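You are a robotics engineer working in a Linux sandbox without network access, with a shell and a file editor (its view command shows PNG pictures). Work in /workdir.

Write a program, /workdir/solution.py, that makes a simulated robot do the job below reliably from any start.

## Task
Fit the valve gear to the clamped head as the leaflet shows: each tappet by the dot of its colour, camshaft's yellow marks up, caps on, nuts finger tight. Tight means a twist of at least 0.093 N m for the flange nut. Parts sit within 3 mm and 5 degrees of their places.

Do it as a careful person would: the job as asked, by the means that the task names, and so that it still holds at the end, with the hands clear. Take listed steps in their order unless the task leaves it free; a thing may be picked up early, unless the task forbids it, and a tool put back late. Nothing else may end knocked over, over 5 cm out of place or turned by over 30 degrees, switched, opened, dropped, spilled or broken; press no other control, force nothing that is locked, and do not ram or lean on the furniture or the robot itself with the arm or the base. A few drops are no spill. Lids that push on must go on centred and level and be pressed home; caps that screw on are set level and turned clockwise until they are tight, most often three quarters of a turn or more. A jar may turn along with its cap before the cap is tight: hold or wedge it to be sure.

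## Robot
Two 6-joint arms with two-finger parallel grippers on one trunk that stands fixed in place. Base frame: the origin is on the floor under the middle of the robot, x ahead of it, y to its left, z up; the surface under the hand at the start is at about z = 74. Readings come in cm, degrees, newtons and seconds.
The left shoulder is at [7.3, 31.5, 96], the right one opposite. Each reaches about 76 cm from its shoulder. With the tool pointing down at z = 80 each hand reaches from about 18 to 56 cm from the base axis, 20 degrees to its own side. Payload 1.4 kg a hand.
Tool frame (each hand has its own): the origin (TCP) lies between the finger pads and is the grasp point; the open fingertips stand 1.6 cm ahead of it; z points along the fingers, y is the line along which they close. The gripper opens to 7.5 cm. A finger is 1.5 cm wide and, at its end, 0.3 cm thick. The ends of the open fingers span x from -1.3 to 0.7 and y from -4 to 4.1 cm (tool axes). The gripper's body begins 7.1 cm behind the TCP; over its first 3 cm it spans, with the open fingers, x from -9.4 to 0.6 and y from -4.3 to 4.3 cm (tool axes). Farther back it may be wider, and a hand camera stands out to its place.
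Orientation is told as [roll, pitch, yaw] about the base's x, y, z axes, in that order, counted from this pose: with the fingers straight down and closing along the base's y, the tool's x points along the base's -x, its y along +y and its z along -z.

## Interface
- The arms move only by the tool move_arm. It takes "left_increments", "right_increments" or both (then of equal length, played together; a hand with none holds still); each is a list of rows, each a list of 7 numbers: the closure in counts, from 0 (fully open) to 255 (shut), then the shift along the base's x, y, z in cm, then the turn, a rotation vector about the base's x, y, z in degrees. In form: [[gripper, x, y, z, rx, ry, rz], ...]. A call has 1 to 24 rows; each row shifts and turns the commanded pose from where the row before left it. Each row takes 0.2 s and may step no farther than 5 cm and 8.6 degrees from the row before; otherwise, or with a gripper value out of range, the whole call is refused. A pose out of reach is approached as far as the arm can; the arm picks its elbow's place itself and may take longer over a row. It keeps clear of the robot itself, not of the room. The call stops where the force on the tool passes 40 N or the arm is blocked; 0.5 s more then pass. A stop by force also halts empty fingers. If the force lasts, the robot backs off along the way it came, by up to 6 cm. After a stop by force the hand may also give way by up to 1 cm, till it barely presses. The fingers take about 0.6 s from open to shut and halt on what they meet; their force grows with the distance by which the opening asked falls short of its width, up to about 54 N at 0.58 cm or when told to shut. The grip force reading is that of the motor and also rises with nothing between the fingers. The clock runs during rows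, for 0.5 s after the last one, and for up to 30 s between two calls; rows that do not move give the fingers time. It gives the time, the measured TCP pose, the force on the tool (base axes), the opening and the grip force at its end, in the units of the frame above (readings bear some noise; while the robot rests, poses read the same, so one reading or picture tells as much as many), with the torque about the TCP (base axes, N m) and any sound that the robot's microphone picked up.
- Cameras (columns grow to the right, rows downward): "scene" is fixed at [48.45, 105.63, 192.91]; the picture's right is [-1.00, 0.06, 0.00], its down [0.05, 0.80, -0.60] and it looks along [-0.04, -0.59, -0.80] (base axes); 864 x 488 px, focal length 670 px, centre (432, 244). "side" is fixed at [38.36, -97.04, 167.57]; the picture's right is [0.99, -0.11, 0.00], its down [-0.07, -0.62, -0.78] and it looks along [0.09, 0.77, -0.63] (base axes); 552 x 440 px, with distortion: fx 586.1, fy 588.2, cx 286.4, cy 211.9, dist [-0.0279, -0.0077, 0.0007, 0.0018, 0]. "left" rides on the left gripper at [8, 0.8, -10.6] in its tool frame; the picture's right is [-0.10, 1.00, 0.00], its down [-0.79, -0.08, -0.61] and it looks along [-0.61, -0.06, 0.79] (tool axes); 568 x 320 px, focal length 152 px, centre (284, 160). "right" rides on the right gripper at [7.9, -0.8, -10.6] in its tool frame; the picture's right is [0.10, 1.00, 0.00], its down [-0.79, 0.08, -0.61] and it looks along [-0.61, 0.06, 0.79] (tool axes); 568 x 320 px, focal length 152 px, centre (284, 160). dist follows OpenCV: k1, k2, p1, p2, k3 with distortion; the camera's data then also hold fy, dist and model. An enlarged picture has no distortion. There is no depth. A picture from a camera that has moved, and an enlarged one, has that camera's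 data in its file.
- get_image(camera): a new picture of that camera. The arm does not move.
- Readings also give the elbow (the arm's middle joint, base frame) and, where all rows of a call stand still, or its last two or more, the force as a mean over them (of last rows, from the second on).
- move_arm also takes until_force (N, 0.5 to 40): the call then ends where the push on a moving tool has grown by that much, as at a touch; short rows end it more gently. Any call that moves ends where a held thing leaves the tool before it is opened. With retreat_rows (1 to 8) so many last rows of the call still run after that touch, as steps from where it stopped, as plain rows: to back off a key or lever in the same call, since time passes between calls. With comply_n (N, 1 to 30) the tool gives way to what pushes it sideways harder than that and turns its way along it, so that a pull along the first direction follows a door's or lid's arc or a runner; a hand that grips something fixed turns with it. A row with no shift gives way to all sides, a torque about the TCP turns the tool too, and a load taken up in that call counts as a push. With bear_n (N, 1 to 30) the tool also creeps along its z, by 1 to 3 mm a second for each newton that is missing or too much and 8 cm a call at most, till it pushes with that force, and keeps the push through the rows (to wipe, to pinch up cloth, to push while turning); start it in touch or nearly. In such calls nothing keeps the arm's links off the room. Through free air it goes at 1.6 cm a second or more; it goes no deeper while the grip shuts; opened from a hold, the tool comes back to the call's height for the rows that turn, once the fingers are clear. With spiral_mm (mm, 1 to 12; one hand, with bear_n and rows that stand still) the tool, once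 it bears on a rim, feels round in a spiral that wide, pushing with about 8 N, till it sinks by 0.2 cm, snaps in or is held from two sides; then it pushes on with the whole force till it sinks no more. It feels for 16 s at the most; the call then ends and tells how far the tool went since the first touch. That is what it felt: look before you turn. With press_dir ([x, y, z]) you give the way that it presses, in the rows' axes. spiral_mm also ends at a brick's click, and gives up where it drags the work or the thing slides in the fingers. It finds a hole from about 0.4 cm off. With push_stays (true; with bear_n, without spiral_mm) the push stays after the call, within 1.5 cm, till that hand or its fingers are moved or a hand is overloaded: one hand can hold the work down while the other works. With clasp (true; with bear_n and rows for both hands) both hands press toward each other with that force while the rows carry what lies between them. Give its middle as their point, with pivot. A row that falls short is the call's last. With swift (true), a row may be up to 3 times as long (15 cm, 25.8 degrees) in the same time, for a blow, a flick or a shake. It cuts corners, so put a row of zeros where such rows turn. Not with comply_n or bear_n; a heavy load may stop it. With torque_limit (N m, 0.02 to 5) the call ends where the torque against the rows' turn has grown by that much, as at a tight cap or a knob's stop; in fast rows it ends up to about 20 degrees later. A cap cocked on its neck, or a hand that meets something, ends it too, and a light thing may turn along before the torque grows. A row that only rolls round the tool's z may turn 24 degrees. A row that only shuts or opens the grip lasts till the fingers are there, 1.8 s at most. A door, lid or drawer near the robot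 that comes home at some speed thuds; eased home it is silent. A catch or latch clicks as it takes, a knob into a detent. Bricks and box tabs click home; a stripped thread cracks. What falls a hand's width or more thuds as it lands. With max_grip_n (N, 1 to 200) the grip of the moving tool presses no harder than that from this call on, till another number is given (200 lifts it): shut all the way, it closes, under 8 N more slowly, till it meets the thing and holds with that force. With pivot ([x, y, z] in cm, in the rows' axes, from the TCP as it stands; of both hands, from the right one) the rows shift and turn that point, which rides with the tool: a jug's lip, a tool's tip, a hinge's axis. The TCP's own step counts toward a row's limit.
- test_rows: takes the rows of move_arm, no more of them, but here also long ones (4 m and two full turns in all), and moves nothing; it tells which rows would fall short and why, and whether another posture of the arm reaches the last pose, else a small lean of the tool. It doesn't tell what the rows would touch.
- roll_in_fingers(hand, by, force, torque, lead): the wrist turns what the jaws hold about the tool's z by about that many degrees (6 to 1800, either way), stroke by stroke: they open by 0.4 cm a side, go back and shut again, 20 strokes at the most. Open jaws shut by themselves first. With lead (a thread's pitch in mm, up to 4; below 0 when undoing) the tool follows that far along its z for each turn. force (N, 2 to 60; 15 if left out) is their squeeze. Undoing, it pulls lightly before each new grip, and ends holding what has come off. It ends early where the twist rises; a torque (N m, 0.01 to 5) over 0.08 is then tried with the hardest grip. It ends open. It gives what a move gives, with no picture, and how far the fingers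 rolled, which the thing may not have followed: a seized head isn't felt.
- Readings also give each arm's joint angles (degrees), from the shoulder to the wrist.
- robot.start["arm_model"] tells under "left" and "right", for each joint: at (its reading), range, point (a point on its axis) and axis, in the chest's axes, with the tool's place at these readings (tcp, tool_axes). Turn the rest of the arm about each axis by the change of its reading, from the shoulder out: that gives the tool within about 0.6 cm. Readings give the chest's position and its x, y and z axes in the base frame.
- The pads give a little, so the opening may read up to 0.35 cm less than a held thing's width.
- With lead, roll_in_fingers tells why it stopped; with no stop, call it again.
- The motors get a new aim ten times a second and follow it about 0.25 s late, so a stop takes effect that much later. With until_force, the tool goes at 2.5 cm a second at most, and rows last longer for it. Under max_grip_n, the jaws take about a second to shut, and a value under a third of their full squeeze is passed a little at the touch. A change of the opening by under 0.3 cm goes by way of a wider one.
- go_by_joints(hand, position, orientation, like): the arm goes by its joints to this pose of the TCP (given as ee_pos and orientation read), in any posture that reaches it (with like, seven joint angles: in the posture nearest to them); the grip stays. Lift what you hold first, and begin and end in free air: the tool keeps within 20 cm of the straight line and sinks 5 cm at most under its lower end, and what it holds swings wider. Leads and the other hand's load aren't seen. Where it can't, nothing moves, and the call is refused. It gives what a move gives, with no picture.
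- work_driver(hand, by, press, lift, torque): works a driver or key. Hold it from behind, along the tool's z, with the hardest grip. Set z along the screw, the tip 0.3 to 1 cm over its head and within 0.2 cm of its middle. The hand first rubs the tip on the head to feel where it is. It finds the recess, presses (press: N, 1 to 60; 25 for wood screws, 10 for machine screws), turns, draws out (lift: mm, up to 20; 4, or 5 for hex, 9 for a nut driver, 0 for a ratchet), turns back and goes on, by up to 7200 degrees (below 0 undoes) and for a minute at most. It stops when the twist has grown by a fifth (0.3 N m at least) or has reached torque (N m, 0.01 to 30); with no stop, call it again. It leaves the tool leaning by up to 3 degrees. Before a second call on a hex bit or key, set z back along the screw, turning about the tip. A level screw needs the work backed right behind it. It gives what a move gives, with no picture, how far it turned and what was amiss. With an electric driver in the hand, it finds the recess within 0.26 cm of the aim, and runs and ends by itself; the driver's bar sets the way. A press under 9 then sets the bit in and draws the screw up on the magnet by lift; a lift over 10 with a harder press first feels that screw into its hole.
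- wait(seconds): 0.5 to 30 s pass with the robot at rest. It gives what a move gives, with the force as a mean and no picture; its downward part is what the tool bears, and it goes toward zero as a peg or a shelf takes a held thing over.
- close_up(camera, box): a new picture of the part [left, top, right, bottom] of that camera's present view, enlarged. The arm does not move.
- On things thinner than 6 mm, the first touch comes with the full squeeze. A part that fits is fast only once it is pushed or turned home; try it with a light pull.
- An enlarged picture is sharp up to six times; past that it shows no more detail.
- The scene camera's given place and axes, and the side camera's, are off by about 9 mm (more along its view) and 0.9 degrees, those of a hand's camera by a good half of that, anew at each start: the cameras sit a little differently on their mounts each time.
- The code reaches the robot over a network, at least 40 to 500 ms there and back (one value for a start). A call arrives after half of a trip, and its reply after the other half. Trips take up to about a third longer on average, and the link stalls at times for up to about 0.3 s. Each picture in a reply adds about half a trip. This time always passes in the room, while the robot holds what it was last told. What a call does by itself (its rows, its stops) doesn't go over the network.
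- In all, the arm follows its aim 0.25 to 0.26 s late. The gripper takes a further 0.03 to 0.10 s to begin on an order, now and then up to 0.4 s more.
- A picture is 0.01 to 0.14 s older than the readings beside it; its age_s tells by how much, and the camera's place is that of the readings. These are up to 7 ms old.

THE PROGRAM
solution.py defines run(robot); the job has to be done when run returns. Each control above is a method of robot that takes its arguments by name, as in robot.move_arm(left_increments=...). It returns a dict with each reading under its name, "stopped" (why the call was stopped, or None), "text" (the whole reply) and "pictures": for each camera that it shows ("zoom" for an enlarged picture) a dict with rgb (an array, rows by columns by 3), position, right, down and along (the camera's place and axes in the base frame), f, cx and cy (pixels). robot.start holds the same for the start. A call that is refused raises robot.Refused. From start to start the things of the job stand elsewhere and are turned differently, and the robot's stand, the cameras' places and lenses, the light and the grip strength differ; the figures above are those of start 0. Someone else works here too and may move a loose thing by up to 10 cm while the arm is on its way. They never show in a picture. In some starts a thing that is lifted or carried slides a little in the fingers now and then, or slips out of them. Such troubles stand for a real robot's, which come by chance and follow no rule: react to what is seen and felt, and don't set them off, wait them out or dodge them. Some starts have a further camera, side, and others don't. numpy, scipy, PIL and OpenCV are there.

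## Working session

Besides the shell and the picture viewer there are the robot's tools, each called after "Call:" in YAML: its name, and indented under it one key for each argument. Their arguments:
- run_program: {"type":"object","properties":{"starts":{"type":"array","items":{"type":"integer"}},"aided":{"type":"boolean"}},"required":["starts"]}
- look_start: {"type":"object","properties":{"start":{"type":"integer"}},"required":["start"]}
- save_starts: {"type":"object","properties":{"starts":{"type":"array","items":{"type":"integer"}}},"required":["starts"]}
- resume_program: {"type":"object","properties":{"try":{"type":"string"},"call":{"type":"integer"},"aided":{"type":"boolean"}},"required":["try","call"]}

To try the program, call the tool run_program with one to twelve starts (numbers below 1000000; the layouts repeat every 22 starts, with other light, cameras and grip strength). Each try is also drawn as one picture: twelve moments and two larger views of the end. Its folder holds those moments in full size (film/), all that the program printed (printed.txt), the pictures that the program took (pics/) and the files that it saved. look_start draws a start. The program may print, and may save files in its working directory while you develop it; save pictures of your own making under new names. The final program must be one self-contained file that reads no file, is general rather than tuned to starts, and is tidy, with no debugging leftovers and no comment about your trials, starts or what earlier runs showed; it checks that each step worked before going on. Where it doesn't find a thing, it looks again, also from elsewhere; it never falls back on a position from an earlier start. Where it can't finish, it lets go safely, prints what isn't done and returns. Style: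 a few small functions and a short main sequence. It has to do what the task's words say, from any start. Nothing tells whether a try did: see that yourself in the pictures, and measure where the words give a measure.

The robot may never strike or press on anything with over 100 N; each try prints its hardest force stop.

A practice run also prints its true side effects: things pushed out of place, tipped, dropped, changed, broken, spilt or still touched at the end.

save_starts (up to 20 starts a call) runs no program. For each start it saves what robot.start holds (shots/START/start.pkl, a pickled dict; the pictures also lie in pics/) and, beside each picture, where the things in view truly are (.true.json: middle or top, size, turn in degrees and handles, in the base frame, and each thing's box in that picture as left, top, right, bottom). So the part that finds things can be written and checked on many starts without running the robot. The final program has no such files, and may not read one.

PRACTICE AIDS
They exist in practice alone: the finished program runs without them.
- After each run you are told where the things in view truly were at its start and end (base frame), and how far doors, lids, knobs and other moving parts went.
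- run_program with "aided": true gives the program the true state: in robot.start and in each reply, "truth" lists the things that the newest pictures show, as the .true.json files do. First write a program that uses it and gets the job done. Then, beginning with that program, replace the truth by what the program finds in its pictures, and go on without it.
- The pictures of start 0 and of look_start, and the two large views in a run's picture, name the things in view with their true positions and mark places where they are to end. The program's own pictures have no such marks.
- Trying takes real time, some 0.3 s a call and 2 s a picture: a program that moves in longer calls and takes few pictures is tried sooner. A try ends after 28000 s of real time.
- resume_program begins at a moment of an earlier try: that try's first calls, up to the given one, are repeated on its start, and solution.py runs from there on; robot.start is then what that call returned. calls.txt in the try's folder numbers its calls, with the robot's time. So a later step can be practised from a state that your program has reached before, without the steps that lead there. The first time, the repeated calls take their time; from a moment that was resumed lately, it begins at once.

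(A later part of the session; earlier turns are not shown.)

```bash
cd /workdir && cat src/b_kin.py src/c_shapes.py
```

```text
# ---------------------------------------------------------------- the arms' geometry

DOWN = np.diag([-1.0, 1.0, -1.0, 1.0])
SHOULDERS = {"left": np.array([6.0, 30.0, 96.0]), "right": np.array([6.0, -30.0, 96.0])}
UPPER_ARM, FOREARM, ELBOW_BEND, WRIST, HAND, CRANK = 26.4, 25.22, 13.77, 7.4, 16.63, 4.4
JOINT_AXES = np.array([Z, Y, Y, Y, -X, Z])
JOINT_STEPS = np.array([0 * X, 2 * X, UPPER_ARM * Z, FOREARM * Z, WRIST * Z, 0 * Z])
JOINT_ZEROS = np.array([0, 0, -ELBOW_BEND, ELBOW_BEND, 0, 0])
JOINT_RANGE = np.array([[-100, -45, 32, -85, -75, -114], [100, 112, 168, 85, 75, 114]])
HAND_MIDDLE = (-CRANK, 0, 4 - HAND)
STIFFNESS = np.radians([8000, 8000, 8000, 1000, 1000, 1000])  # N cm a degree


def joints_for(tools):
    """Joint angles for tool frames given from the shoulder. Out of reach, the elbow comes out straight."""
    along, across = tools[..., :3, 2], tools[..., :3, 0]
    wrist = tools[..., :3, 3] - HAND * along - CRANK * across
    swing = np.arctan2(wrist[..., 1], wrist[..., 0])
    out = np.stack([np.cos(swing), np.sin(swing), 0 * swing], -1)
    aside = np.cross(Z, out)
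    pitch = np.arctan2((along * out).sum(-1), along[..., 2]) % (2 * np.pi)
    r = (wrist * out).sum(-1) - WRIST * np.sin(pitch) - 2
    h = wrist[..., 2] - WRIST * np.cos(pitch)
    bend = np.arccos(np.clip((r ** 2 + h ** 2 - UPPER_ARM ** 2 - FOREARM ** 2) / (2 * UPPER_ARM * FOREARM), -1, 1))
    lift = np.arctan2(r, h) - np.arctan2(FOREARM * np.sin(bend), UPPER_ARM + FOREARM * np.cos(bend))
    elbow = bend + np.radians(ELBOW_BEND)
    unrolled = np.cross(aside, np.sin(pitch)[..., None] * out + np.cos(pitch)[..., None] * Z)
    roll = np.arctan2((across * np.cross(along, unrolled)).sum(-1), (across * unrolled).sum(-1))
    lean = np.arcsin(np.clip((along * aside).sum(-1), -1, 1))
    return np.degrees(np.stack([swing, lift, elbow, pitch - lift - elbow, lean, roll], -1))


def links(joints):
    """The frames of the six joints and of the tool, from the shoulder."""
    steps = pose(JOINT_STEPS, turn(JOINT_AXES * (joints + JOINT_ZEROS)[..., None]))
    frames = [steps[..., 0, :, :]]
    for i in range(1, 6):
        frames.append(frames[-1] @ steps[..., i, :, :])
    return frames + [frames[-1] @ pose([CRANK, 0, HAND])]


def torques(joints, point, force):
    """The torques on the joints, in N cm, of a force at this point of the tool frame."""
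    frames = links(joints)
    place = (frames[-1] @ [*point, 1])[..., :3]
    return np.stack([np.cross(frame[..., :3, :3] @ axis, place - frame[..., :3, 3]) @ force
                     for frame, axis in zip(frames, JOINT_AXES)], -1)


# ---------------------------------------------------------------- shapes

class Shape:
    """Convex pieces, and lines drawn on them as (points, the way they face). Points are spread along all edges."""

    def __init__(self, pieces, lines=(), spacing=0.2):
        hulls = [ConvexHull(piece) for piece in pieces]
        self.pieces = [(hull.points[hull.vertices], np.unique(hull.equations.round(4), axis=0)) for hull in hulls]
        edges = [(a, b, facing, facing) for line, facing in lines for a, b in zip(line, line[1:])]
        for hull in hulls:
            for i, k in np.argwhere(hull.neighbors > np.arange(hull.nsimplex)[:, None]):
                faces = hull.equations[[i, hull.neighbors[i, k]], :3]
                if faces[0] @ faces[1] < 0.9999:
                    edges.append((*hull.points[np.delete(hull.simplices[i], k)], *faces))
        edges = np.array(edges, float)
        counts = np.maximum(np.round(norm(edges[:, 1] - edges[:, 0], axis=1) / spacing), 1).astype(int)
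        edges = np.repeat(edges, counts, axis=0)
        self.steps = (edges[:, 1] - edges[:, 0]) / np.repeat(counts, counts)[:, None]
        self.points = edges[:, 0] + self.steps * np.concatenate([np.arange(n) + 0.5 for n in counts])[:, None]
        self.faces = edges[:, 2:]
        bends = angle_between(edges[:, 2], edges[:, 3])
        self.sharp = (bends > 25) | (bends < 0.1)

    def hides(self, frame, eye, points, swell):
        """Which points lie behind this shape, grown by swell, as seen from the eye."""
        eye, points = carry(inv(frame), eye), carry(inv(frame), points)
        hidden = np.zeros(len(points), bool)
        for _, planes in self.pieces:
            slopes = (points - eye) @ planes[:, :3].T + 1e-9
            crossings = (swell - eye @ planes[:, :3].T - planes[:, 3]) / slopes
            enters = np.where(slopes < 0, crossings, 0).max(1)
            hidden |= enters < np.where(slopes > 0, crossings, 1).min(1, initial=1)
        return hidden


def block(xs, ys, zs):
    return combinations(xs, ys, zs)


def ring(radius, centre=(0, 0, 0), sides=40):
    """A level polygon round a circle, with its first corner repeated at the end."""
    angles = np.linspace(0, 2 * np.pi, sides + 1)
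    return np.c_[np.cos(angles), np.sin(angles), 0 * angles] * radius / np.cos(np.pi / sides) + centre


def lathed(*profile, centre=(0, 0), sides=40):
    """An upright round piece from pairs of radius and height."""
    return np.vstack([ring(radius, (*centre, z), sides)[1:] for radius, z in profile])


def along_y(piece):
    return piece @ turn(-90 * X).T


FINGER_PROFILE = np.array([(1.6, -0.75, 0.29), (-1.1, -3.4, 0.76), (-2.4, -4.8, 1.3), (-3.5, -6.8, 1.76),
                           (-4.6, -9.4, 2.8), (-7.0, -9.4, 2.8)])  # z, back edge, thickness
TIP, FINGER_FRONT = 1.6, 0.6
PALM = block((-9.4, 0.6), (-4.5, 4.5), (-6, -10))


@lru_cache
def hand_shape(opening):
    rungs = [block((back, FINGER_FRONT), (opening / 2, opening / 2 + thickness), [z])
             for z, back, thickness in FINGER_PROFILE]
    pieces = [np.vstack(rungs[a:b]) * (1, side, 1) for a, b in ((0, 2), (1, 4), (3, 6)) for side in (-1, 1)]
    return Shape(pieces + [PALM], spacing=9)


def finger_outline(opening):
    """The edges of the fingers that the hand's camera sees against the background."""
    lines = [[(FINGER_FRONT, thickness, z) for z, _, thickness in FINGER_PROFILE[[0, 1, 3]]]]
    lines += [[(FINGER_FRONT, 0.03, TIP), (FINGER_FRONT, 0.17, TIP)]]
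    lines += [[(-1.1, 0.01, 1.24), (-3.4, 0.1, -1.64)]] * (opening > 3.5)
    return Shape([], [((line + Y * opening / 2) * (1, side, 1), X - Z) for line in lines for side in (-1, 1)])


TAPPET = Shape([lathed((1.5, 0), (1.55, 0.05), (1.55, 0.84), (1.5, 0.9)),
                lathed((1.5, 0.9), (1.55, 1.15), (1.55, 2.55), (1.5, 2.6))])
CAP = Shape([block((-3.8, 3.8), (-0.9, 0.9), (0, 2))], [(ring(0.45, (x, 0, 2), 16), Z) for x in (-STUD_X, STUD_X)])
NUT = Shape([lathed((0.85, 0), (0.85, 0.18), sides=24), lathed((0.65, 0.2), (0.65, 1.34), sides=6)],
            [(ring(0.425, 1.34 * Z, 16), Z)], spacing=0.15)

LOBES = [along_y(np.vstack([lathed((1.58, y - 0.65), (1.58, y + 0.65), sides=24),
                            lathed((0.95, y - 0.65), (0.95, y + 0.65), centre=(0, -1.33), sides=16)])) @ turn(nose * Y).T
         for y, nose in zip(BORES, (135, -135, -45, -135, 135, 45, -45, 45))]
YELLOW_MARKS = [block((-0.45, 0.45), (-23.2, -21.45), [1.1]), block((-0.4, 0.4), (20.9, 21.85), [2.1])]
CAMSHAFT = Shape(LOBES + [along_y(lathed(*profile, sides=24)) for profile in (
    ((1.19, -21.3), (1.19, 20.45)), ((1.69, 18.03), (1.69, 18.28), (1.4, 18.5)), ((1.6, 20.45), (2.08, 20.9), (2.08, 21.85)))]
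    + [block((-0.55, 0.55), (-23.35, -21.3), (-1.1, 1.1))], [(mark[[0, 1, 3, 2, 0]], Z) for mark in YELLOW_MARKS], spacing=0.4)
REST = Shape([block((-2.9, 2.9), (-12, 12), (0, 0.9))]
             + [block((-2.4, 2.4), (y - 0.7, y + 0.7), (0, 4.6)) for y in (-9.3, 9.3)], spacing=9)
LEAFLET = Shape([block((0, 0.4), (-20.7, 20.7), (0, 30)) @ turn(30 * Y).T + 0.4 * Z], spacing=1)
TRUNK = Shape([block((-8, 17), (-44, 44), (80, 87))] + [lathed((5.5, 87), (5.5, 101), centre=shoulder[:2], sides=8)
                                                        for shoulder in SHOULDERS.values()], spacing=99)

PEDESTAL_PIECES = [block(xs, (y - 0.9, y + 0.9), (DECK, top)) for y in PEDESTALS
                   for xs, top in (((-3.8, -1.2), BEARING), ((-1.2, 1.2), BEARING - 1.2), ((1.2, 3.8), BEARING))]
STUDS = [(x, y) for y in PEDESTALS for x in (-STUD_X, STUD_X)]
HEAD = Shape([block((-7.3, 7.3), (-21, 21), (0, DECK)), block((-7.9, 7.9), (-19, 19), (0, DECK - 1)),
              block((-2.3, 2.3), (-23, -21), (4, DECK + 4.1))]
             + [block((x - 1.2, x + 1.2), (-23.6, 23.6), (0, 1.6)) for x in (-4.8, 4.8)]
             + [block((x - 0.45, x + 0.45), (-20, 20), (DECK, DECK + 0.5)) for x in (-6.6, 6.6)]
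             + [lathed((0.4, BEARING), (0.4, STUD_TOP), centre=stud, sides=8) for stud in STUDS]
             + PEDESTAL_PIECES, spacing=9)


# ---------------------------------------------------------------- fitting a shape to a picture

def edges_seen(view, shape, frame):
    """The shape's edges as the view shows them: points, the ways across them, and their lengths in the picture."""
    rays = unit(shape.points - carry(inv(frame), view.eye))
    front = (rays[:, None] * shape.faces).sum(-1) < 0
    seen = np.flatnonzero(np.where(shape.sharp, front.any(1), front[:, 0] != front[:, 1]))
    points = carry(frame, shape.points[seen])
    shown = view.shows(points) & ~shape.hides(frame, view.eye, points, -0.02)
    across = np.cross(rays[seen], shape.steps[seen])[shown] @ frame[:3, :3].T
    return points[shown], unit(across), norm(across, axis=1)


def strength(change):
    """How much a change of colour looks like an edge, from 0 to 1."""
    squared = (change ** 2).sum(-1)
    return squared / (squared + 0.12 ** 2)


def search_shape(sights, frame, steps, cell, pivot):
    """The step about the pivot that lays the shape best on the pictures' edges. A sight is a view and a shape."""
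    scores = 0
    for view, shape in sights:
        points, across, lengths = (part[::2] for part in edges_seen(view, shape, frame))
        if len(points):
            image = view.softened(0.5 * cell, points)
            moves = pivot @ frame_of(steps) @ inv(pivot)
            inner, outer = (view.colours(view.project(carry(moves, points + way * cell * across)), image)
                            for way in (-0.7, 0.7))
            scores = scores + np.sqrt(norm(inner - outer, axis=-1)) @ lengths
    return steps[np.argmax(scores)]


def edges_near(view, shape, frame, offsets):
    """For each edge point that the view shows, how strong an edge lies at each of these offsets across it."""
    points, across, lengths = edges_seen(view, shape, frame)
    if not len(points):
        return points, across, lengths, np.zeros((0, len(offsets)))
    image = view.softened(offsets[1] - offsets[0], points)
    width = max(offsets[1] - offsets[0], view.pixel_at(points)) * 1.5
    inner, outer = (view.colours(view.project(points[:, None] + across[:, None] * (offsets + way)[:, None]), image)
                    for way in (-width, width))
    found = strength(inner - outer)
    crests = (found > np.roll(found, 1, 1)) & (found >= np.roll(found, -1, 1))
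    crests[:, [0, -1]] = False
    return points, across, lengths, found * crests


def fit_shape(sights, guess, slack, pivot=None, steps=None, cell=0.12):
    """Fits a shape to pictures. slack tells how far it may shift and turn in the pivot's axes; steps are tried first.

    Returns its frame and the share of its edges that the pictures bear out.
    """
    pivot = guess if pivot is None else pivot
    step = np.zeros(6) if steps is None else search_shape(sights, guess, steps, cell, pivot)
    stiffness = 1 / np.maximum(slack, 1e-4) ** 2
    finest = max(0.02, 0.7 * min(view.pixel_at(guess[:3, 3]) for view, _ in sights))
    for blur in np.geomspace(max(cell, finest), finest, 4):
        anchor, offsets = pivot @ frame_of(step), np.linspace(-3.5, 3.5, 41) * blur
        points, across, lengths, found = map(np.concatenate, zip(
            *(edges_near(view, shape, anchor @ inv(pivot) @ guess, offsets) for view, shape in sights)))
        if len(points) < 8:
            return guess, 0.0
        across = across @ anchor[:3, :3]
        effects = np.c_[across, np.radians(np.cross(carry(inv(anchor), points), across))]
        change = np.zeros(6)
        for _ in range(8):
            votes = found * np.exp(-0.5 * ((offsets - (effects @ change)[:, None]) / blur) ** 2)
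            votes *= (lengths / (votes.sum(1) + 0.15) / blur ** 2)[:, None]
            change = np.linalg.solve(effects.T * votes.sum(1) @ effects + np.diag(stiffness),
                                     effects.T @ votes @ offsets - stiffness * step)
        step = step_of(frame_of(step) @ frame_of(change))
    borne_out = (found * (np.abs(offsets - (effects @ change)[:, None]) < 2 * blur)).max(1)
    return pivot @ frame_of(step) @ inv(pivot) @ guess, borne_out @ lengths / lengths.sum()
```

```bash
cd /workdir && cat src/d_arm.py src/e_find.py src/f_plan.py
```

```text
# ---------------------------------------------------------------- an arm with its hand and camera

FULL_OPENING = 7.5
BITE = np.array([-0.1, 0, 1.0])
ERROR_SLACK = np.array([[3, 3, 1, 1, 1, 1], [1, 1, 1, 4, 3, 3], [0.02, 0.02, 0.02, 0.06, 0.12, 0.02],
                        [0.1, 0.1, 0.1, 0.3, 0.3, 0.3]])  # of stand, joint zeros, sag per cm of lever, and hand
FRICTION_LAG = np.array([0.15, 0.28, 0.15, 0.17, 0.2, 0.2])
SIGHT_SLACK = np.array([0.06, 0.06, 0.06, 0.15, 0.15, 0.15])


def close_up(robot, camera, lens, points, widest=1.0):
    """An enlarged picture round these points. The lens is a whole view of that camera, put in its present place."""
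    pixels = np.clip(lens.project(points), 0, lens.size)
    size = lens.size * np.clip((np.ptp(pixels, axis=0) / lens.size).max(), 1 / 6, widest)
    corner = np.clip((pixels.min(0) + pixels.max(0) - size) / 2, 0, lens.size - size)
    return View(robot.close_up(camera=camera, box=[*corner.tolist(), *(corner + size).tolist()])["pictures"]["zoom"])


class Arm:
    """Moves one hand in the world frame. Each look at the deck teaches it how its readings differ from the truth."""

    def __init__(self, robot, side, head):
        self.robot, self.side = robot, side
        self.stand = pose(SHOULDERS[side] - head)
        self.errors, self.trim, self.sights = np.zeros((4, 6)), np.zeros(6), []
        self.note(robot.start)
        self.closure, self.load, self.aim, self.lead = 0, 0.0, self.joints, np.zeros(6)
        self.lens = View(robot.start["pictures"][side])
        self.mount = self.told_mount = inv(pose(SHOULDERS[side]) @ links(self.joints)[-1]) @ self.lens.frame

    def note(self, reply):
        rotation = Rotation.from_euler("xyz", reply[self.side + "_orientation"], degrees=True).as_matrix()
        self.joints = joints_for(pose(np.array(reply[self.side + "_ee_pos"]) - SHOULDERS[self.side], rotation) @ DOWN)
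        self.opening, self.stopped = reply[self.side + "_opening"], reply.get("stopped")
        self.force = np.array(reply[self.side + "_force"])

    # ---- where the tool truly is

    def modelled(self, joints, errors):
        stand, zeros, sag, hand = errors.reshape(4, 6)
        return self.stand @ frame_of(stand) @ links(joints + zeros + sag * torques(joints, HAND_MIDDLE, Z))[-1] @ frame_of(hand)

    def tools_at(self, joints):
        """The tool's true frames at these readings: the model, trimmed near the place of the latest look."""
        latest = self.sights[-1][0] if self.sights else self.joints
        nearness = np.exp(-(((joints - latest) / (15, 20, 30, 40, 40, 120)) ** 2).sum(-1, keepdims=True))
        return self.modelled(joints, self.errors) @ frame_of(nearness * self.trim)

    def joints_at(self, tools):
        """The readings at which the tool truly has these frames."""
        to_shoulder = inv(self.stand @ frame_of(self.errors[0]))
        joints = ideal = joints_for(to_shoulder @ tools)
        for _ in range(2):
            joints = joints + ideal - joints_for(to_shoulder @ self.tools_at(joints))
        return joints

    @property
    def tool(self):
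        return self.tools_at(self.joints)

    def learn(self, view):
        """Fits the model anew to all views that the deck has placed."""
        self.sights.append((self.joints, view.frame))
        joints, cameras = map(np.array, zip(*self.sights))
        from_seen = self.mount @ inv(cameras)

        def misses(errors):
            off = step_of(from_seen @ self.modelled(joints, errors)) / SIGHT_SLACK
            return np.r_[off.ravel(), errors / ERROR_SLACK.ravel()]

        self.errors = least_squares(misses, self.errors.ravel(), x_scale=ERROR_SLACK.ravel(), max_nfev=4).x.reshape(4, 6)
        self.trim = step_of(inv(self.modelled(self.joints, self.errors)) @ view.frame @ inv(self.mount))

    # ---- looking

    def aim_lens(self):
        self.lens.frame = self.tool @ self.mount
        self.lens.screens = [(hand_shape(round(self.opening, 1)), self.tool)]

    def look(self, points, screens=(), widest=1.0):
        """A close-up of these points."""
        self.aim_lens()
        view = close_up(self.robot, self.side, self.lens, points, widest)
        self.joints = joints_for(pose(-SHOULDERS[self.side]) @ view.frame @ inv(self.told_mount))
        self.aim_lens()
        view.frame, view.screens = self.lens.frame, self.lens.screens + list(screens)
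        return view

    def sight_deck(self, screens=(), doubt=0.4):
        """Corrects the model by a look at the deck. Returns that view, or None if too little of the deck shows."""
        self.aim_lens()
        self.lens.screens += screens
        marks = np.vstack([DOTS, BOLT_HOLES])
        marks = marks[self.lens.shows(marks + 0.15 * Z) & (angle_between(self.lens.eye - marks, Z) < 68)]
        if len(marks) < 5:
            return None
        nearest = marks[np.argsort(norm(marks - self.tool[:3, 3], axis=1))[:20 if doubt > 1 else 12]]
        view = self.look(np.vstack([nearest + (1 + doubt) * way for way in (X, -X, Y, -Y)]), screens, 0.7)
        if not place_view(view, doubt):
            return None
        self.learn(view)
        return view

    def find_fingers(self):
        """Corrects the camera's mount by the fingers' outlines. Tells how well they matched."""
        sights = []
        for opening in (FULL_OPENING, 4.6, 2.2):
            self.set_opening(opening)
            view = self.look(carry(self.tool, block((-1, 1), (-5.6, 5.6), (-1, 2.5))))
            view.frame, view.screens = self.mount, []
            sights.append((view, finger_outline(self.opening)))
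        steps = combinations(*[spread(1.35, 0.15)] * 3, [0], [0], [0])
        tool, match = fit_shape(sights, np.eye(4), [0.7] * 3 + [0.3] * 3, steps=steps, cell=0.15)
        self.mount = inv(tool) @ self.mount
        return match

    # ---- moving

    def play(self, aims, **how):
        """Sends the motors through these joint angles, one a row. Tells whether they ran to the end."""
        tools = links(np.vstack([self.aim, aims]))[-1]
        rows = np.c_[np.full(len(aims), self.closure), np.diff(tools[:, :3, 3], axis=0), turn_of(tools[1:] @ inv(tools[:-1]))]
        for first in range(0, len(rows), 24):
            self.note(self.robot.move_arm(**{self.side + "_increments": rows[first:first + 24].tolist()}, **how))
            if self.stopped:
                self.aim = self.joints + self.bend(self.joints, 0 * Z)
                return False
        self.aim = aims[-1]
        return True

    def bend(self, joints, push):
        """How far the aim must lie beyond the joints to bear the load and to push with this force."""
        return torques(joints, BITE, self.load * Z + push) / STIFFNESS

    def follow(self, route, pace, push=None, rest=2, **how):
        """Goes through a list of joint readings at up to pace cm a row, more slowly near both ends.

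        A move in touch with something has a push, if only a zero one. After a free one, what it missed is learnt.
        """
        corners = np.vstack([self.joints, route])
        fine = np.vstack([*np.linspace(corners[:-1], corners[1:], 8, endpoint=False, axis=1), corners[-1]])
        tools = links(fine)[-1]
        shifts, turns = gap(tools[:-1], tools[1:])
        from_end = np.minimum(shifts.cumsum(), shifts.sum() - shifts.cumsum())
        clock = np.r_[0, np.maximum(shifts / np.minimum(pace, 1 + 0.5 * from_end), turns / 7).cumsum()]
        ticks = np.linspace(0, clock[-1], int(clock[-1]) + 3)
        path = np.stack([np.interp(ticks, clock, joint) for joint in fine.T], 1)
        leads = [self.lead]
        for step in np.diff(path, axis=0):
            leads.append(np.clip(leads[-1] + 3 * step, -FRICTION_LAG, FRICTION_LAG))
        aims = path + leads + self.bend(path, 0 * Z if push is None else push)
        aims += np.maximum(1 - np.arange(len(aims)) / min(len(aims) - 1, 4), 0)[:, None] * (self.aim - aims[0])
        self.lead = leads[-1]
        done = self.play(np.vstack([aims[1:]] + [aims[-1]] * rest), **how)
        if done and push is None:
            self.aim = self.aim + 0.7 * (self.joints - path[-1])
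        return done

    def move(self, *tools, pace=1.0, **how):
        return self.follow(self.joints_at(np.array(tools)), pace, **how)

    def glide(self, tool, within=0.07):
        """Comes down to the frame in shrinking steps, each of which takes out what the last one missed."""
        for attempt in range(4):
            if attempt:
                self.move(raised(tool, 0.5))
            for _ in range(6):
                height = self.tool[2, 3] - tool[2, 3]
                if height < 0.08 or not self.move(raised(tool, max(0.55 * height - 0.12, 0))):
                    break
            if self.stopped or norm((self.tool - tool)[:2, 3]) < within * (1 + attempt / 3) and height > -0.12:
                break
        return not self.stopped

    def set_opening(self, opening, **how):
        self.closure = int(round(255 * np.clip(1 - opening / FULL_OPENING, 0, 1)))
        return self.play(self.aim[None], **how)


# ---------------------------------------------------------------- finding things

def find_head(views):
    """The head's place in the base frame, by the two green strips on its deck, or None."""
    xs, ys = np.arange(20, 80, 0.5), np.arange(-60, 60, 0.5)
    across, along = np.meshgrid(spread(4, 0.5), spread(21, 0.5), indexing="ij")
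    strips = ((np.abs(across) < 0.9) & (np.abs(along) > 1.2) & (np.abs(along) < 18)).astype(np.float32)
    found = []
    for view in views:
        green = (greenness(view.plan(xs, ys, BENCH_IN_BASE + DECK)) > 0.18).astype(np.float32)
        at, score = peak(cv2.filter2D(green, -1, (strips - strips.mean()) / strips.sum()))
        if score > 0.15:
            found.append((xs[0] + 0.5 * at[0] - DOTS[0, 0], ys[0] + 0.5 * at[1], BENCH_IN_BASE))
    return np.median(found, axis=0) if found else None


def find_leaflet(views):
    """The frame of the leaflet, which stands behind the head."""
    guess = pose(18 * X)
    steps = combinations(spread(10, 1), spread(16, 1), [0], [0], [0], spread(24, 3))
    sights = [(view, LEAFLET) for view in views]
    frame = guess @ frame_of(search_shape(sights, guess, steps, 1.0, guess))
    return fit_shape(sights, frame, [2, 2, 0, 0, 0, 4], cell=1.0)


# ---------------------------------------------------------------- room for the hand

ROOM_ENOUGH = 2.5
TILTS = np.arange(-20, 46, 5.0)
ARCHES = [np.zeros(6)] + [size * np.array([0, -1, elbow, wrist, 0, 0])
                          for size in (8, 16, 28) for elbow, wrist in ((0, 0), (0.9, 0.1), (0.4, 0.6))]


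@lru_cache
def hand_points(opening):
    """Points spread over the fingers, the palm, the wrist and the camera, in the tool frame."""
    points = [combinations(np.linspace(-9.4, 0.6, 6), np.linspace(-4.5, 4.5, 5), (-6, -10)),
              combinations((7.3, 8.9, 10.5), (-2.3, 0, 2.3), (-10.7, -13.9)), combinations((2.5, 5), (-1, 1), [-12]),
              lathed((4.5, -14), (4.5, -19), (4.5, -24), centre=(-CRANK, 0), sides=8)]
    for z in (1.6, 1.1, 0.6, 0, -0.6, -1.2, -1.8, -2.4, -3.1, -3.8, -4.6):
        back, thickness = (np.interp(-z, -FINGER_PROFILE[:, 0], FINGER_PROFILE[:, i]) for i in (1, 2))
        ys = np.array([-thickness, 0, 0, thickness]) + np.array([-1, -1, 1, 1]) * opening / 2
        points.append(combinations(np.linspace(back, FINGER_FRONT, min(int(-back / 0.7) + 3, 8)), ys, [z]))
    return np.vstack(points)


def room_around(points, obstacles):
    """How far each set of points is from the nearest obstacle. Nothing is reached from below."""
    flat = points.reshape(-1, 3)
    room = np.minimum(4 * flat[:, 2], ROOM_ENOUGH)
    for shape, frame in obstacles:
        boxes = [carry(frame, corners) for corners, _ in shape.pieces]
        about = np.flatnonzero(within_reach_of(np.vstack(boxes), flat))
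        for corners, (_, planes) in zip(boxes, shape.pieces):
            near, planes = about[within_reach_of(corners, flat[about])], planes @ inv(frame)
            planes = planes[planes[:, 2] > -0.1]
            beside = np.maximum(corners.min(0) - flat[near], flat[near] - corners.max(0))[:, :2].max(1)
            room[near] = np.minimum(room[near], np.maximum((flat[near] @ planes[:, :3].T + planes[:, 3]).max(1), beside))
    return room.reshape(points.shape[:-1]).min(-1)


def within_reach_of(corners, points):
    low, high = corners.min(0) - ROOM_ENOUGH, corners.max(0) + ROOM_ENOUGH
    x, y, z = points.T
    return (x > low[0]) & (x < high[0]) & (y > low[1]) & (y < high[1]) & (z < high[2])


def joint_margin(joints):
    return np.minimum(joints - JOINT_RANGE[0], JOINT_RANGE[1] - joints).min(-1)


def strain(arm, tools, opening, rise, obstacles, watched):
    """How awkward each tool frame is for the arm to come down to from rise above it; infinite where it can't.

    It counts against a frame if the head hides the watched point from the hand's camera.
    """
    flat = tools.reshape(-1, 4, 4)
    margin = joint_margin(arm.joints_at(np.stack([flat, pose(rise * Z) @ flat]))).min(0)
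    costs, able = np.full(len(flat), np.inf), margin > 0
    if able.any():
        room = room_around(carry(flat[able], hand_points(opening)), obstacles)
        lean = angle_between(flat[able, :3, 2], -Z)
        blind = HEAD.hides(np.eye(4), carry(flat[able], arm.mount[None, :3, 3])[:, 0], np.tile(watched, (able.sum(), 1)), 0)
        costs[able] = np.where(room > 0.1, np.exp(-margin[able] / 8) + 0.25 / np.maximum(room, 0.1)
                               + (lean / 45) ** 2 + 3 * blind, np.inf)
    return costs.reshape(tools.shape[:-2])


def holds_at(low, tilts=TILTS):
    """Tool frames, one a tilt, that bite on the z axis with the fingertips at this height."""
    frames = turned(-np.outer(tilts, Y)) @ DOWN @ pose(-BITE)
    tips = carry(frames, [(FINGER_FRONT, 0, TIP), (FINGER_PROFILE[0, 1], 0, TIP)])[..., 2].min(1)
    return pose(np.outer(low - tips, Z)) @ frames


def route_to(arm, goal, points, obstacles):
    """Joint readings that lead up, across and down to the goal and keep these points of the tool clear. Or None."""
    ends = np.array([arm.tool, goal])
    end_rooms = room_around(carry(ends, points), obstacles)

    def clear(joints, wanted):
        """Whether the way through these readings has the wanted room. Near its ends it needs less."""
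        if joint_margin(joints[1:]).min() < min(joint_margin(joints[0]), 0) - 2:
            return False
        tools = arm.tools_at(joints)
        away = norm(tools[:, None, :3, 3] - ends[:, :3, 3], axis=-1)
        need = (end_rooms - 0.4 * np.abs(end_rooms) - 0.02 + 0.12 * np.maximum(away - 8, 0)).min(1)
        return (room_around(carry(tools, points), obstacles) > np.minimum(need, wanted)).all()

    def legs_from(tool, wanted):
        inward = unit((arm.stand[:3, 3] - tool[:3, 3]) * (1, 1, 0))
        yield arm.joints_at(tool[None])
        for height in (3, 6, 10, 16):
            rises = np.linspace(0, height, height // 2 + 2)[:, None]
            for back, nod in ((0, 0), (0, 2), (0.4, 0), (0.4, 2), (1, 0), (-0.5, 1)):
                nods = turn(nod * np.maximum(rises - 2, 0) * np.cross(Z, inward))
                leg = arm.joints_at(pose(tool[:3, 3] + rises * (Z + back * inward), nods @ tool[:3, :3]))
                if clear(leg, wanted):
                    yield leg
                    break

    for wanted in (ROOM_ENOUGH - 0.3, 1.0):
        ways = product(legs_from(ends[0], wanted), legs_from(goal, wanted), ARCHES)
        for up, down, arch in sorted(ways, key=lambda way: len(way[0]) + len(way[1]) + norm(way[2]) / 3):
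            shares = np.linspace(0, 1, 4 * int((np.abs(up[-1] - down[-1]) + 2 * np.abs(arch)).max() / 8 + 1) + 1)[:, None]
            across = up[-1] + shares * (down[-1] - up[-1]) + np.sin(np.pi * shares) * arch
            if clear(across[::4], wanted) and clear(across, wanted):
                return np.vstack([up[1:], across[4::4], down[-2::-1] if len(down) > 1 else down[:0]])
    return None
```

```bash
cd /workdir && cat exp.py harness.py layouts.py t10.py show.py viz.py dev.py solution.py mont.py truth.py
```

```text
from tmp.lib import *
from harness import *
import json
I=np.eye(4)
def slim(v):
    import copy
    u=copy.copy(v);u.rgb=v.rgb.astype(np.uint8);u.shades=None;u.screens=None;return u
def said(r): return [l for l in r['text'].split('\n') if ':' not in l[:22] and 'joints allow' not in l or 'sound' in l]
class W:
    def __init__(s,robot,st):
        s.robot=robot
        V=[View(p) for p in robot.start['pictures'].values()]
        s.H=find_head(V);print('head',s.H)
        s.arms={k:Arm(robot,k,s.H) for k in('left','right')}
        s.fixed=[(HEAD,I),(REST,pose(-17*X)),(TRUNK,pose(-s.H))];s.parts=[];s.k=0
        for k,a in s.arms.items():
            a.move(pose(a.tool[:3,3]*[1,1,0]+27*Z,a.tool),pace=4);s.park(a,True)
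        for k,a in s.arms.items():
            print('fingers',k,a.find_fingers());a.set_opening(7.5)
        views=[]
        for k,a in s.arms.items():
            sg=1 if k=='left' else -1
            d=6
            for x,y,z,psi,th in ((-6,8,24,0,20),(-8,14,22,-30,25),(-6,14,20,20,20),(-12,0,22,-10,15),(-4,20,19,-60,25)):
                T=pose([x,y*sg,z],turn(Z*psi*sg)@turn(-Y*th))@DOWN
                if joint_margin(a.joints_at(T))<0: print('skip');continue
                a.move(T,pace=4);b=a.tool;v=a.sight_deck([(HEAD,I)],d)
                print(k,v is not None,step_of(inv(b)@a.tool))
                if v is not None:d=max(d/2.5,.6)
                if len(views)<1+(sg<0):views.append(a.look([[18,-30,0],[18,30,0],[35,0,30]],[(HEAD,I)]))
            s.park(a,True)
        F,m=find_leaflet(views);print('leaflet',step_of(F),m);s.fixed.append((LEAFLET,F))
        T={}
        for f in glob.glob(f'/workdir/shots/{st}/pics/*.true.json'):
            for t in json.load(open(f))['things']: T[(t['name'],tuple(t['centre']))]=t
        cs=[e for e in T.values() if e['name']=='camshaft'][0]['centre'];s.Ht=H=np.array([cs[0]+17,cs[1]+.7,74])
        for t in T.values():
            p=(t['centre']-H)*[1,1,0];n=t['name']
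            s.parts.append([n,pose([-17,0,3.95]) if n=='camshaft' else pose(p,turn(Z*(t['yaw']+90*('cap' in n))))])
    def attach(s,robot):
        s.robot=robot
        for a in s.arms.values(): a.robot=robot;a.note(robot.wait(seconds=.5));a.load=getattr(a,'load',0.);a.aim=getattr(a,'aim',a.joints+a.lead)
    def shape(s,n): return CAMSHAFT if n=='camshaft' else CAP if 'cap' in n else NUT if 'nut' in n else TAPPET
    def obstacles(s,but=None): return s.fixed+[(s.shape(p[0]),p[1]) for p in s.parts if p is not but]
    def screens(s,but=None): return [(HEAD,I)]+[(s.shape(p[0]),p[1]) for p in s.parts if p is not but]
    def park(s,a,direct=False):
        T=pose(np.array([24,52 if a.side=='left' else -52,100])-s.H)@DOWN
        a.move(T,pace=4) if direct else s.travel(a,T)
    def travel(s,a,T,part=None,held=None):
        P=hand_points(round(a.opening,1))
        if held is not None: P=np.vstack([P,carry(held,s.shape(part[0]).points[::7])])
        t=time.process_time();legs=route_to(a,T,P,s.obstacles(part if held is not None else None))
        print('  route',len(legs),round(time.process_time()-t,2))
        ok=a.follow(legs,4,rest=3)
        if not ok: print('  STOP',a.stopped)
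    def save(s,tag,v,**kw):
        s.k+=1;keep(f'{s.k:03d}_{tag}',dict(view=slim(v),**kw))
    def around(s,n,F,m=1.):
        sh=s.shape(n);P=sh.points;return carry(F,combinations(*np.c_[P.min(0)-m,P.max(0)+m]))
    def measure(s,a,part,slack,reach=0,tag='m',yaw=0):
        n,F=part;v=a.look(s.around(n,F,.8+reach),s.screens(part))
        steps=combinations(spread(reach,.12),spread(reach,.12),[0],[0],[0],spread(yaw,10) if yaw else [0]) if reach else None
        G,m=fit_shape([(v,s.shape(n))],F,slack,steps=steps);print('  measure',n,step_of(inv(F)@G),round(m,2));part[1]=G
        s.save(tag,v,name=n,frame=G,tool=a.tool,opening=a.opening);return m
    def in_hand(s,a,part,held,slack,tag='h'):
        n=part[0];F=a.tool@held;v=a.look(s.around(n,F,.8),s.screens(part));F=a.tool@held
        G,m=fit_shape([(v,s.shape(n))],F,slack,pivot=a.tool@pose(BITE),cell=.1)
        h=inv(a.tool)@G;print('  in hand',step_of(pose(-BITE)@h@inv(held)@pose(BITE)),round(m,2),'open',a.opening)
        s.save(tag,v,name=n,frame=G,tool=a.tool,opening=a.opening);return h
    def plan(s,part,goal,low,width,yaws,gyaws,rise,arms=('left','right'),tilts=TILTS,holds=None):
        best=(np.inf,);holds=holds_at(low,tilts) if holds is None else holds
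        for k in arms:
            a=s.arms[k]
            A=(part[1]@turned(np.outer(yaws,Z)))[:,None]@holds;B=(goal@turned(np.outer(gyaws,Z)))[:,None]@holds
            ca=strain(a,A,width+1.6,3.5,s.obstacles(),part[1][:3,3]+.5*Z);cb=strain(a,B,width+.6,rise,s.obstacles(part),goal[:3,3]+(low+.8)*Z)
            j=(ca.min(0)+cb.min(0)).argmin();c=ca[:,j].min()+cb[:,j].min()
            if c<best[0]: best=(c,a,A[ca[:,j].argmin(),j],B[cb[:,j].argmin(),j],yaws[ca[:,j].argmin()],gyaws[cb[:,j].argmin()],j)
        print(' plan',part[0],best[0],*((best[1].side,)+best[4:] if len(best)>1 else ()));return best
    def pick(s,a,part,A,width,**how):
        rel=inv(part[1])@A
        a.set_opening(width+1.6);s.travel(a,pose(3.5*Z)@A);b=a.tool;print('  deck',a.sight_deck(s.screens()) is not None,step_of(inv(b)@a.tool))
        r='tappet' not in part[0]
        s.measure(a,part,[.5,.5,.1,0,0,5*r],.7,'hover',30*('nut' in part[0]))
        A=part[1]@rel;a.move(pose(1.8*Z)@A);s.measure(a,part,[.1,.1,.05,0,0,2*r],0,'near')
        A=part[1]@rel;n=s.robot.n;a.glide(A,.12);print('  at grasp',s.robot.n-n,step_of(inv(A)@a.tool))
        held=inv(a.tool)@part[1];a.set_opening(0,**how);print('  closed',a.opening,a.force,step_of(inv(A)@a.tool))
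        held[1,3]-=(carry(held,carry(inv(part[1]),carry(A,BITE))))[1]
        return s.in_hand(a,part,held,[.1,.03,.1,1,2,1],'grasp')

    def bear(s,a,n,rows=6,**kw):
        r=s.robot;b=a.tool;t=r.last['time'];a.play(a.still_rows(rows),bear_n=n,press_dir=[0,0,-1],**kw);print('  bear',n,kw,(a.tool-b)[:3,3],a.force,round(r.last['time']-t,1),a.stopped,said(r.last))
"""Development only: counts calls, saves checkpoints and views."""
import pickle,glob,os,time,numpy as np
np.set_printoptions(precision=2,suppress=True,linewidth=220)
class Proxy:
    def __init__(s,robot): s._r=robot;s.n=0;s.start=robot.start;s.Refused=robot.Refused;s.last=robot.start
    def __getattr__(s,k):
        if k.startswith('_'): raise AttributeError(k)
        f=getattr(s._r,k)
        def g(**kw):
            s.n+=1;r=f(**kw)
            if 'time' in r: s.last=r
            return r
        return g
    def __getstate__(s): return {'n':s.n}
def checkpoint(robot,name,state):
    pickle.dump((robot.n,robot.last['time'],state),open(f'ck_{name}.pkl','wb'));print(f'== checkpoint {name}: call {robot.n}, t={robot.last["time"]}')
def restore(robot,path):
    n,t,state=pickle.load(open(path,'rb'));robot.n=n;print('restored',path,n,t,robot.start['time']);return state
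def keep(name,obj):
    os.makedirs('keep',exist_ok=True);pickle.dump(obj,open(f'keep/{name}.pkl','wb'))
"""Development: the true layouts as world frames."""
from tmp.lib import *
from truth import truth
import pickle,os
np.set_printoptions(precision=2,suppress=True,linewidth=220)
I=np.eye(4)
HEADS={4:(53.5,5),14:(48.5,5),16:(48.5,10)}
class R: pass
def layout(i):
    T=truth(i);c=[t for t in T if t['name']=='camshaft'][0]
    H=np.array([*HEADS.get(i%22,(c['centre'][0]+17,c['centre'][1]+.7)),74.])
    r=R();r.start=pickle.load(open(f'/workdir/shots/{i}/start.pkl','rb'))
    f=f'/workdir/tmp/leaf{i}.pkl'
    if not os.path.exists(f):
        V=[View(r.start['pictures'][k]) for k in r.start['pictures'] if k in('scene','side')]
        for v in V: v.frame=pose(-H)@v.frame;place_view(v,4);v.screens=[(HEAD,I)]
        pickle.dump(find_leaflet(V[:1])[0],open(f,'wb'))
    P=[]
    for t in T:
        n=t['name'];p=np.array(t['centre'])-H
        if n=='camshaft': F=pose(p,turn(Z*(t['yaw']+90))@turn(Y*t['tilt']))@pose(.7*Y)
        else: F=pose(p*[1,1,0],turn(Z*(t['yaw']+90*('cap' in n))))
        P.append((n,F))
    return r,H,pickle.load(open(f,'rb')),P
from layouts import *
import time
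sh=lambda n: CAMSHAFT if n=='camshaft' else CAP if 'cap' in n else NUT if 'nut' in n else TAPPET
Y48=turned(np.outer(np.arange(0,360,7.5),Z));Y2=Y48[::24];Y6=Y48[::8]
TH=holds_at(1.4);CH=np.vstack([pose(x*X)@holds_at(.8) for x in(0,-1.3,1.3,-2.6,2.6)]);NH=holds_at(.55)
def best(c,n=1): return ' -- ' if not np.isfinite(c.min()) else '%4.1f'%min(c.min(),99)
for i in range(22):
    t0=time.time()
    r,H,L,P=layout(i);arms=[Arm(r,k,H) for k in('left','right')]
    fixed=[(HEAD,I),(REST,pose(-17*X)),(TRUNK,pose(-H)),(LEAFLET,L)];ob=fixed+[(sh(n),F) for n,F in P]
    out=f'L{i} {H[:2]}\n  pick '
    for n,F in P:
        if n=='camshaft': continue
        S,Hd,w=(Y48,TH,4.7) if 'tap' in n else (Y2,CH,3.2) if 'cap' in n else (Y6,NH,2.8)
        o=ob if 'tap' in n else [x for x in ob if x[0] is not CAMSHAFT and x[0] is not TAPPET and (x[0] is not CAP or 'cap' in n)]
        c=np.array([strain(a,(F@S)[:,None]@Hd,w,3.5,o,F[:3,3]+.5*Z) for a in arms])
        out+=n.split()[-1][0]+best(c)+('' if c.min()<4 else str(F[:2,3].round()))+' '
    seated=[(TAPPET,pose([0,y,6.4])) for y in BORES]
    for a in arms:
        out+=f'\n  {a.side[0]} bores '
        for k,y in enumerate(BORES): out+=best(strain(a,(pose([0,y,6.9])@Y48)[:,None]@TH,3.7,3.5,fixed+seated[:k]+seated[k+1:],np.array([0,y,9.])))+' '
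        out+=' caps ';o=fixed+[(CAMSHAFT,pose(11*Z))]
        for y in sorted(PEDESTALS): out+=best(strain(a,(pose([0,y,12.4])@Y2)[:,None]@CH,2.4,3,o,np.array([0,y,14.])))+' '
        out+=' arcs ';o=o+[(CAP,pose([0,y,11])) for y in PEDESTALS]
        for st in sorted(STUDS,key=lambda s:s[::-1]):
            c=strain(a,(pose([*st,13])@Y48)[:,None]@NH,2.8,2,o+[(NUT,pose([*s,13])) for s in STUDS if s!=st],np.array([*st,14.2]))
            ok=np.isfinite(np.vstack([c,c]));run=np.zeros(ok.shape[1]);m=run
            for row in ok: run=(run+1)*row;m=np.maximum(m,run)
            out+='%4d'%(max(m.max()-1,0)*7.5)
    print(out,'%.0fs'%(time.time()-t0))
import sys,pickle,glob
from viz import *
def load(f):
    d=pickle.load(open(f,'rb'));v=d['view'];fr=v.frame
    u=View(dict(rgb=v.rgb,f=v.f,cx=v.centre[0],cy=v.centre[1],right=X,down=Y,along=Z,position=0*Z));u.frame=fr
    if 'tool' in d: u.screens=[(hand_shape(round(d['opening'],1)),d['tool']),(HEAD,np.eye(4))]
    d['view']=u;return d
def shape(n): return CAMSHAFT if n=='camshaft' else CAP if 'cap' in n else NUT if 'nut' in n else TAPPET
if __name__=='__main__':
    run=sys.argv[1];ims=[];L=[]
    for k in sys.argv[2:]:
        f=glob.glob(f'runs/{run}*/keep/{int(k):03d}*')[0];d=load(f)
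        ims.append(draw(d['view'],[(shape(d['name']),d['frame'])] if 'frame' in d else []));L.append(f.split('/')[-1])
    mont(ims,'tmp/m.png',3 if len(ims)>4 else 2,.8 if len(ims)>4 else 1,L)
from tmp.lib import *
from mont import mont
def draw(view,items,col=(255,0,0),gamma=.7,r=12):
    im=(255*(view.rgb/255)**gamma).astype(np.uint8).copy()
    for it in items:
        P=edges_seen(view,it[0],it[1])[0]
        for u in view.project(P): cv2.circle(im,tuple(((u-.5)*16).astype(int).tolist()),r,it[2] if len(it)>2 else col,-1,16,4)
    return im
def crop(v,F,S,c=1.,half=2.3,px=220,every=1):
    im=(255*(v.rgb/255)**.7).astype(np.uint8);u=v.project(carry(F,[0,0,c]));k=px/(half/v.pixel_at(F[:3,3]))
    M=np.float32([[k,0,px-k*u[0]],[0,k,px-k*u[1]]]);im=cv2.warpAffine(im,M,(2*px,2*px),flags=cv2.INTER_CUBIC)
    for q in v.project(edges_seen(v,S,F)[0])[::every]: cv2.circle(im,tuple((((q-.5)*k+M[:,2])*16).astype(int).tolist()),14,(255,0,0),-1,16,4)
    return im
import glob
def load(*parts):
    src=''.join(open(f).read() for f in sorted(glob.glob('/workdir/src/*.py')) if not parts or f.split('/')[-1][0] in parts)
    open('/workdir/tmp/lib.py','w').write(src)
    return src
import sys; sys.path.insert(0,'/workdir')
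from exp import *
def run(robot):
    robot=Proxy(robot);w=restore(robot,'/workdir/runs/021_start1/ck_caps.pkl');w.attach(robot)
    a=w.arms['right'];CT=BEARING+2
    nuts=[p for p in w.parts if 'nut' in p[0]];nuts.sort(key=lambda p:-p[1][0,3])
    part=nuts[0];x,y=-2.7,-19.5;goal=pose([x,y,CT+.3]);Y6=np.arange(0,360,60.);hold=holds_at(.55,np.array([0.]))
    c,a,A,B,*_=w.plan(part,goal,.4,1.3,Y6,np.array([80.]),4,('right',),holds=hold)
    held=w.pick(a,part,A,1.3)
    def at(z):
        F=B@held;R=turn(np.degrees(np.cross(F[:3,2],Z)))@F[:3,:3];return pose([x,y,z],R)@inv(held)
    S=pose([x,y,0])
    show=lambda t='':print('   ',t,step_of(inv(S)@a.tool@inv(hold[0]))[:3],np.degrees(np.cross(-Z,a.tool[:3,2]))[:2],'D',a.aim-a.joints,'open',a.opening,a.force,robot.last['right_wrist_torque'],a.stopped or '',said(robot.last))
    w.travel(a,at(STUD_TOP+1.6),part,held)
    for i,z in enumerate((.9,.15)):
        b=a.tool;print('  deck',a.sight_deck(w.screens(part)+[(NUT,a.tool@held)]) is not None,step_of(inv(b)@a.tool))
        if i==0: held=w.in_hand(a,part,held,[.1,.03,.1,1,2,1],'over')
        n=robot.n;a.glide(at(STUD_TOP+z),(.3,.07)[i]);print('  settled',robot.n-n);show()
    checkpoint(robot,'over',(w,held))
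    z=13.7;a.move(at(z),pace=.2,push=0*Z);show('on');a.move(at(z),push=-4*Z);show('push')
    def see():
        a.sight_deck(w.screens(part))
        part[1]=pose([x,y,13.5],a.tool@held);v=a.look(w.around('nut',part[1],1.2),w.screens(part))
        G,m=fit_shape([(v,NUT)],part[1],[.1,.1,.5,2,2,20],steps=combinations(spread(.1,.1),spread(.1,.1),spread(.6,.06),[0],[0],spread(30,6)),cell=.06);print('  seen',step_of(inv(S)@G),round(m,2));w.save('roll',v,name='nut',frame=G,tool=a.tool,opening=a.opening);return G[2,3]
    T=lambda z,p:S@pose(z*Z)@turned(np.outer(p,Z))@hold[0]
    brief=lambda t:print('   ',t,step_of(inv(S)@a.tool@inv(hold[0]))[:3],'D5 %.2f'%(a.aim-a.joints)[5],'open',a.opening,'tz',robot.last['right_wrist_torque'][2],a.stopped or '',said(robot.last))
    for k in range(13):
        if z>13.1: a.move(*T(z,np.linspace(80,-100,10)[1:]),push=-3*Z*(k<2));brief('turned')
        else:
            for p in range(65,-101,-15): a.move(T(z,[p])[0],push=0*Z);brief(p)
        a.set_opening(2.8);z-=.0625
        a.move(*T(z,np.linspace(-100,80,10)[1:]));brief('back')
        if k%3==2 or z<13.15: z=see()
        if k==9: checkpoint(robot,'late',(w,held,z))
        a.set_opening(0)
    a.set_opening(2.8);a.move(raised(a.tool,4))
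import sys
from PIL import Image, ImageDraw
def mont(files,out,cols=3,scale=1.0,labels=None):
    ims=[Image.open(f).convert('RGB') if isinstance(f,str) else Image.fromarray(f) for f in files]
    ims=[i.resize((int(i.width*scale),int(i.height*scale)),Image.LANCZOS) for i in ims]
    w=max(i.width for i in ims);h=max(i.height for i in ims)
    rows=(len(ims)+cols-1)//cols
    M=Image.new('RGB',(w*cols,h*rows))
    for k,i in enumerate(ims):
        M.paste(i,((k%cols)*w,(k//cols)*h))
        ImageDraw.Draw(M).text(((k%cols)*w+3,(k//cols)*h+3),str(labels[k]) if labels else (files[k][-30:] if isinstance(files[k],str) else str(k)),fill=(255,255,0))
    M.save(out)
if __name__=='__main__':
    mont(sys.argv[4:],sys.argv[1],int(sys.argv[2]),float(sys.argv[3]))
import json,glob
def truth(i):
    T={}
    for f in glob.glob(f'shots/{i}/pics/*.true.json'):
        for t in json.load(open(f))['things']:
            T[(t['name'],tuple(t['centre']))]=t
    return list(T.values())
```

View /workdir/start0/pics/000_scene.png

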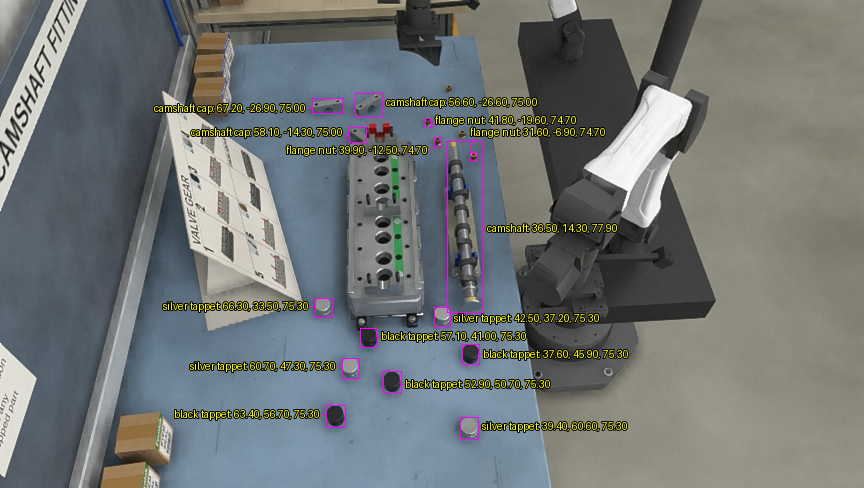

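```bash
cd /workdir && ls shots/0 shots/0/pics runs runs/026_start1 && cat shots/0/pics/*scene.true.json | head -80
```

```text
runs:
003_start14
004_start11
005_start11
006_start9
007_start12
008_start12
008_start6
008_start9
009_start19
010_start31
011_start1
012_start1
013_start1
014_start1
014_start24
015_start1
016_start1
017_start1
018_start1
019_start1
020_start1
021_start1
022_start1
023_start1
024_start1
025_start1
026_start1

runs/026_start1:
calls.txt
ck_late.pkl
ck_over.pkl
film
film.png
keep
pics
printed.txt
solution.py

shots/0:
pics
start.pkl

shots/0/pics:
000_left.json
000_left.png
000_left.true.json
000_right.json
000_right.png
000_right.true.json
000_scene.json
000_scene.png
000_scene.true.json
000_side.json
000_side.png
000_side.true.json
{"time_s": 0.0, "things": [{"name": "camshaft", "centre": [36.5, 14.3, 77.9], "size": [45.2, 4.2, 4.2], "yaw": -90.0, "tilt": 0, "foot_top_z": [75.8, 80.0], "box": [447, 141, 483, 312]}, {"name": "silver tappet", "centre": [42.5, 37.2, 75.3], "size": [3.1, 3.1, 2.6], "yaw": -37.0, "tilt": 0, "foot_top_z": [74.0, 76.6], "box": [434, 307, 450, 326]}, {"name": "black tappet", "centre": [37.6, 45.9, 75.3], "size": [3.1, 3.1, 2.6], "yaw": 142.0, "tilt": 0, "foot_top_z": [74.0, 76.6], "box": [462, 344, 479, 364]}, {"name": "black tappet", "centre": [57.1, 41.0, 75.3], "size": [3.1, 3.1, 2.6], "yaw": -111.0, "tilt": 0, "foot_top_z": [74.0, 76.6], "box": [360, 328, 377, 347]}, {"name": "silver tappet", "centre": [39.4, 60.6, 75.3], "size": [3.1, 3.1, 2.6], "yaw": 156.0, "tilt": 0, "foot_top_z": [74.0, 76.6], "box": [460, 417, 478, 439]}, {"name": "silver tappet", "centre": [60.7, 47.3, 75.3], "size": [3.1, 3.1, 2.6], "yaw": -120.0, "tilt": 0, "foot_top_z": [74.0, 76.6], "box": [342, 358, 359, 378]}, {"name": "black tappet",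 "centre": [52.9, 50.7, 75.3], "size": [3.1, 3.1, 2.6], "yaw": -57.0, "tilt": 0, "foot_top_z": [74.0, 76.6], "box": [383, 371, 401, 392]}, {"name": "black tappet", "centre": [63.4, 56.7, 75.3], "size": [3.1, 3.1, 2.6], "yaw": -175.0, "tilt": 0, "foot_top_z": [74.0, 76.6], "box": [326, 405, 345, 427]}, {"name": "silver tappet", "centre": [66.3, 33.5, 75.3], "size": [3.1, 3.1, 2.6], "yaw": 94.0, "tilt": 0, "foot_top_z": [74.0, 76.6], "box": [315, 298, 332, 317]}, {"name": "camshaft cap", "centre": [58.1, -14.3, 75.0], "size": [1.8, 7.6, 2.0], "yaw": -135.0, "tilt": 0, "foot_top_z": [74.0, 76.0], "box": [349, 127, 366, 142]}, {"name": "camshaft cap", "centre": [56.6, -26.6, 75.0], "size": [1.8, 7.6, 2.0], "yaw": -51.0, "tilt": 0, "foot_top_z": [74.0, 76.0], "box": [355, 93, 382, 116]}, {"name": "camshaft cap", "centre": [67.2, -26.9, 75.0], "size": [1.8, 7.6, 2.0], "yaw": 100.0, "tilt": 0, "foot_top_z": [74.0, 76.0], "box": [312, 98, 343, 113]}, {"name": "flange nut", "centre": [31.6, -6.9, 74.7], "size": [1.7, 1.7, 1.4], "yaw": -83.0, "tilt": 0, "foot_top_z": [74.0, 75.3], "box": [470, 152, 477, 161]}, {"name": "flange nut", "centre": [50.6, -14.8, 74.7], "size": [1.7, 1.7, 1.4], "yaw": -23.0, "tilt": 0, "foot_top_z": [74.0, 75.3]}, {"name": "flange nut", "centre": [39.9, -12.5, 74.7], "size": [1.7, 1.7, 1.4], "yaw": 158.0, "tilt": 0, "foot_top_z": [74.0, 75.3], "box": [434, 137, 441, 146]}, {"name": "flange nut", "centre": [41.8, -19.6, 74.7], "size": [1.7, 1.7, 1.4], "yaw": 83.0, "tilt": 0, "foot_top_z": [74.0, 75.3], "box": [425, 118, 431, 126]}]}
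```

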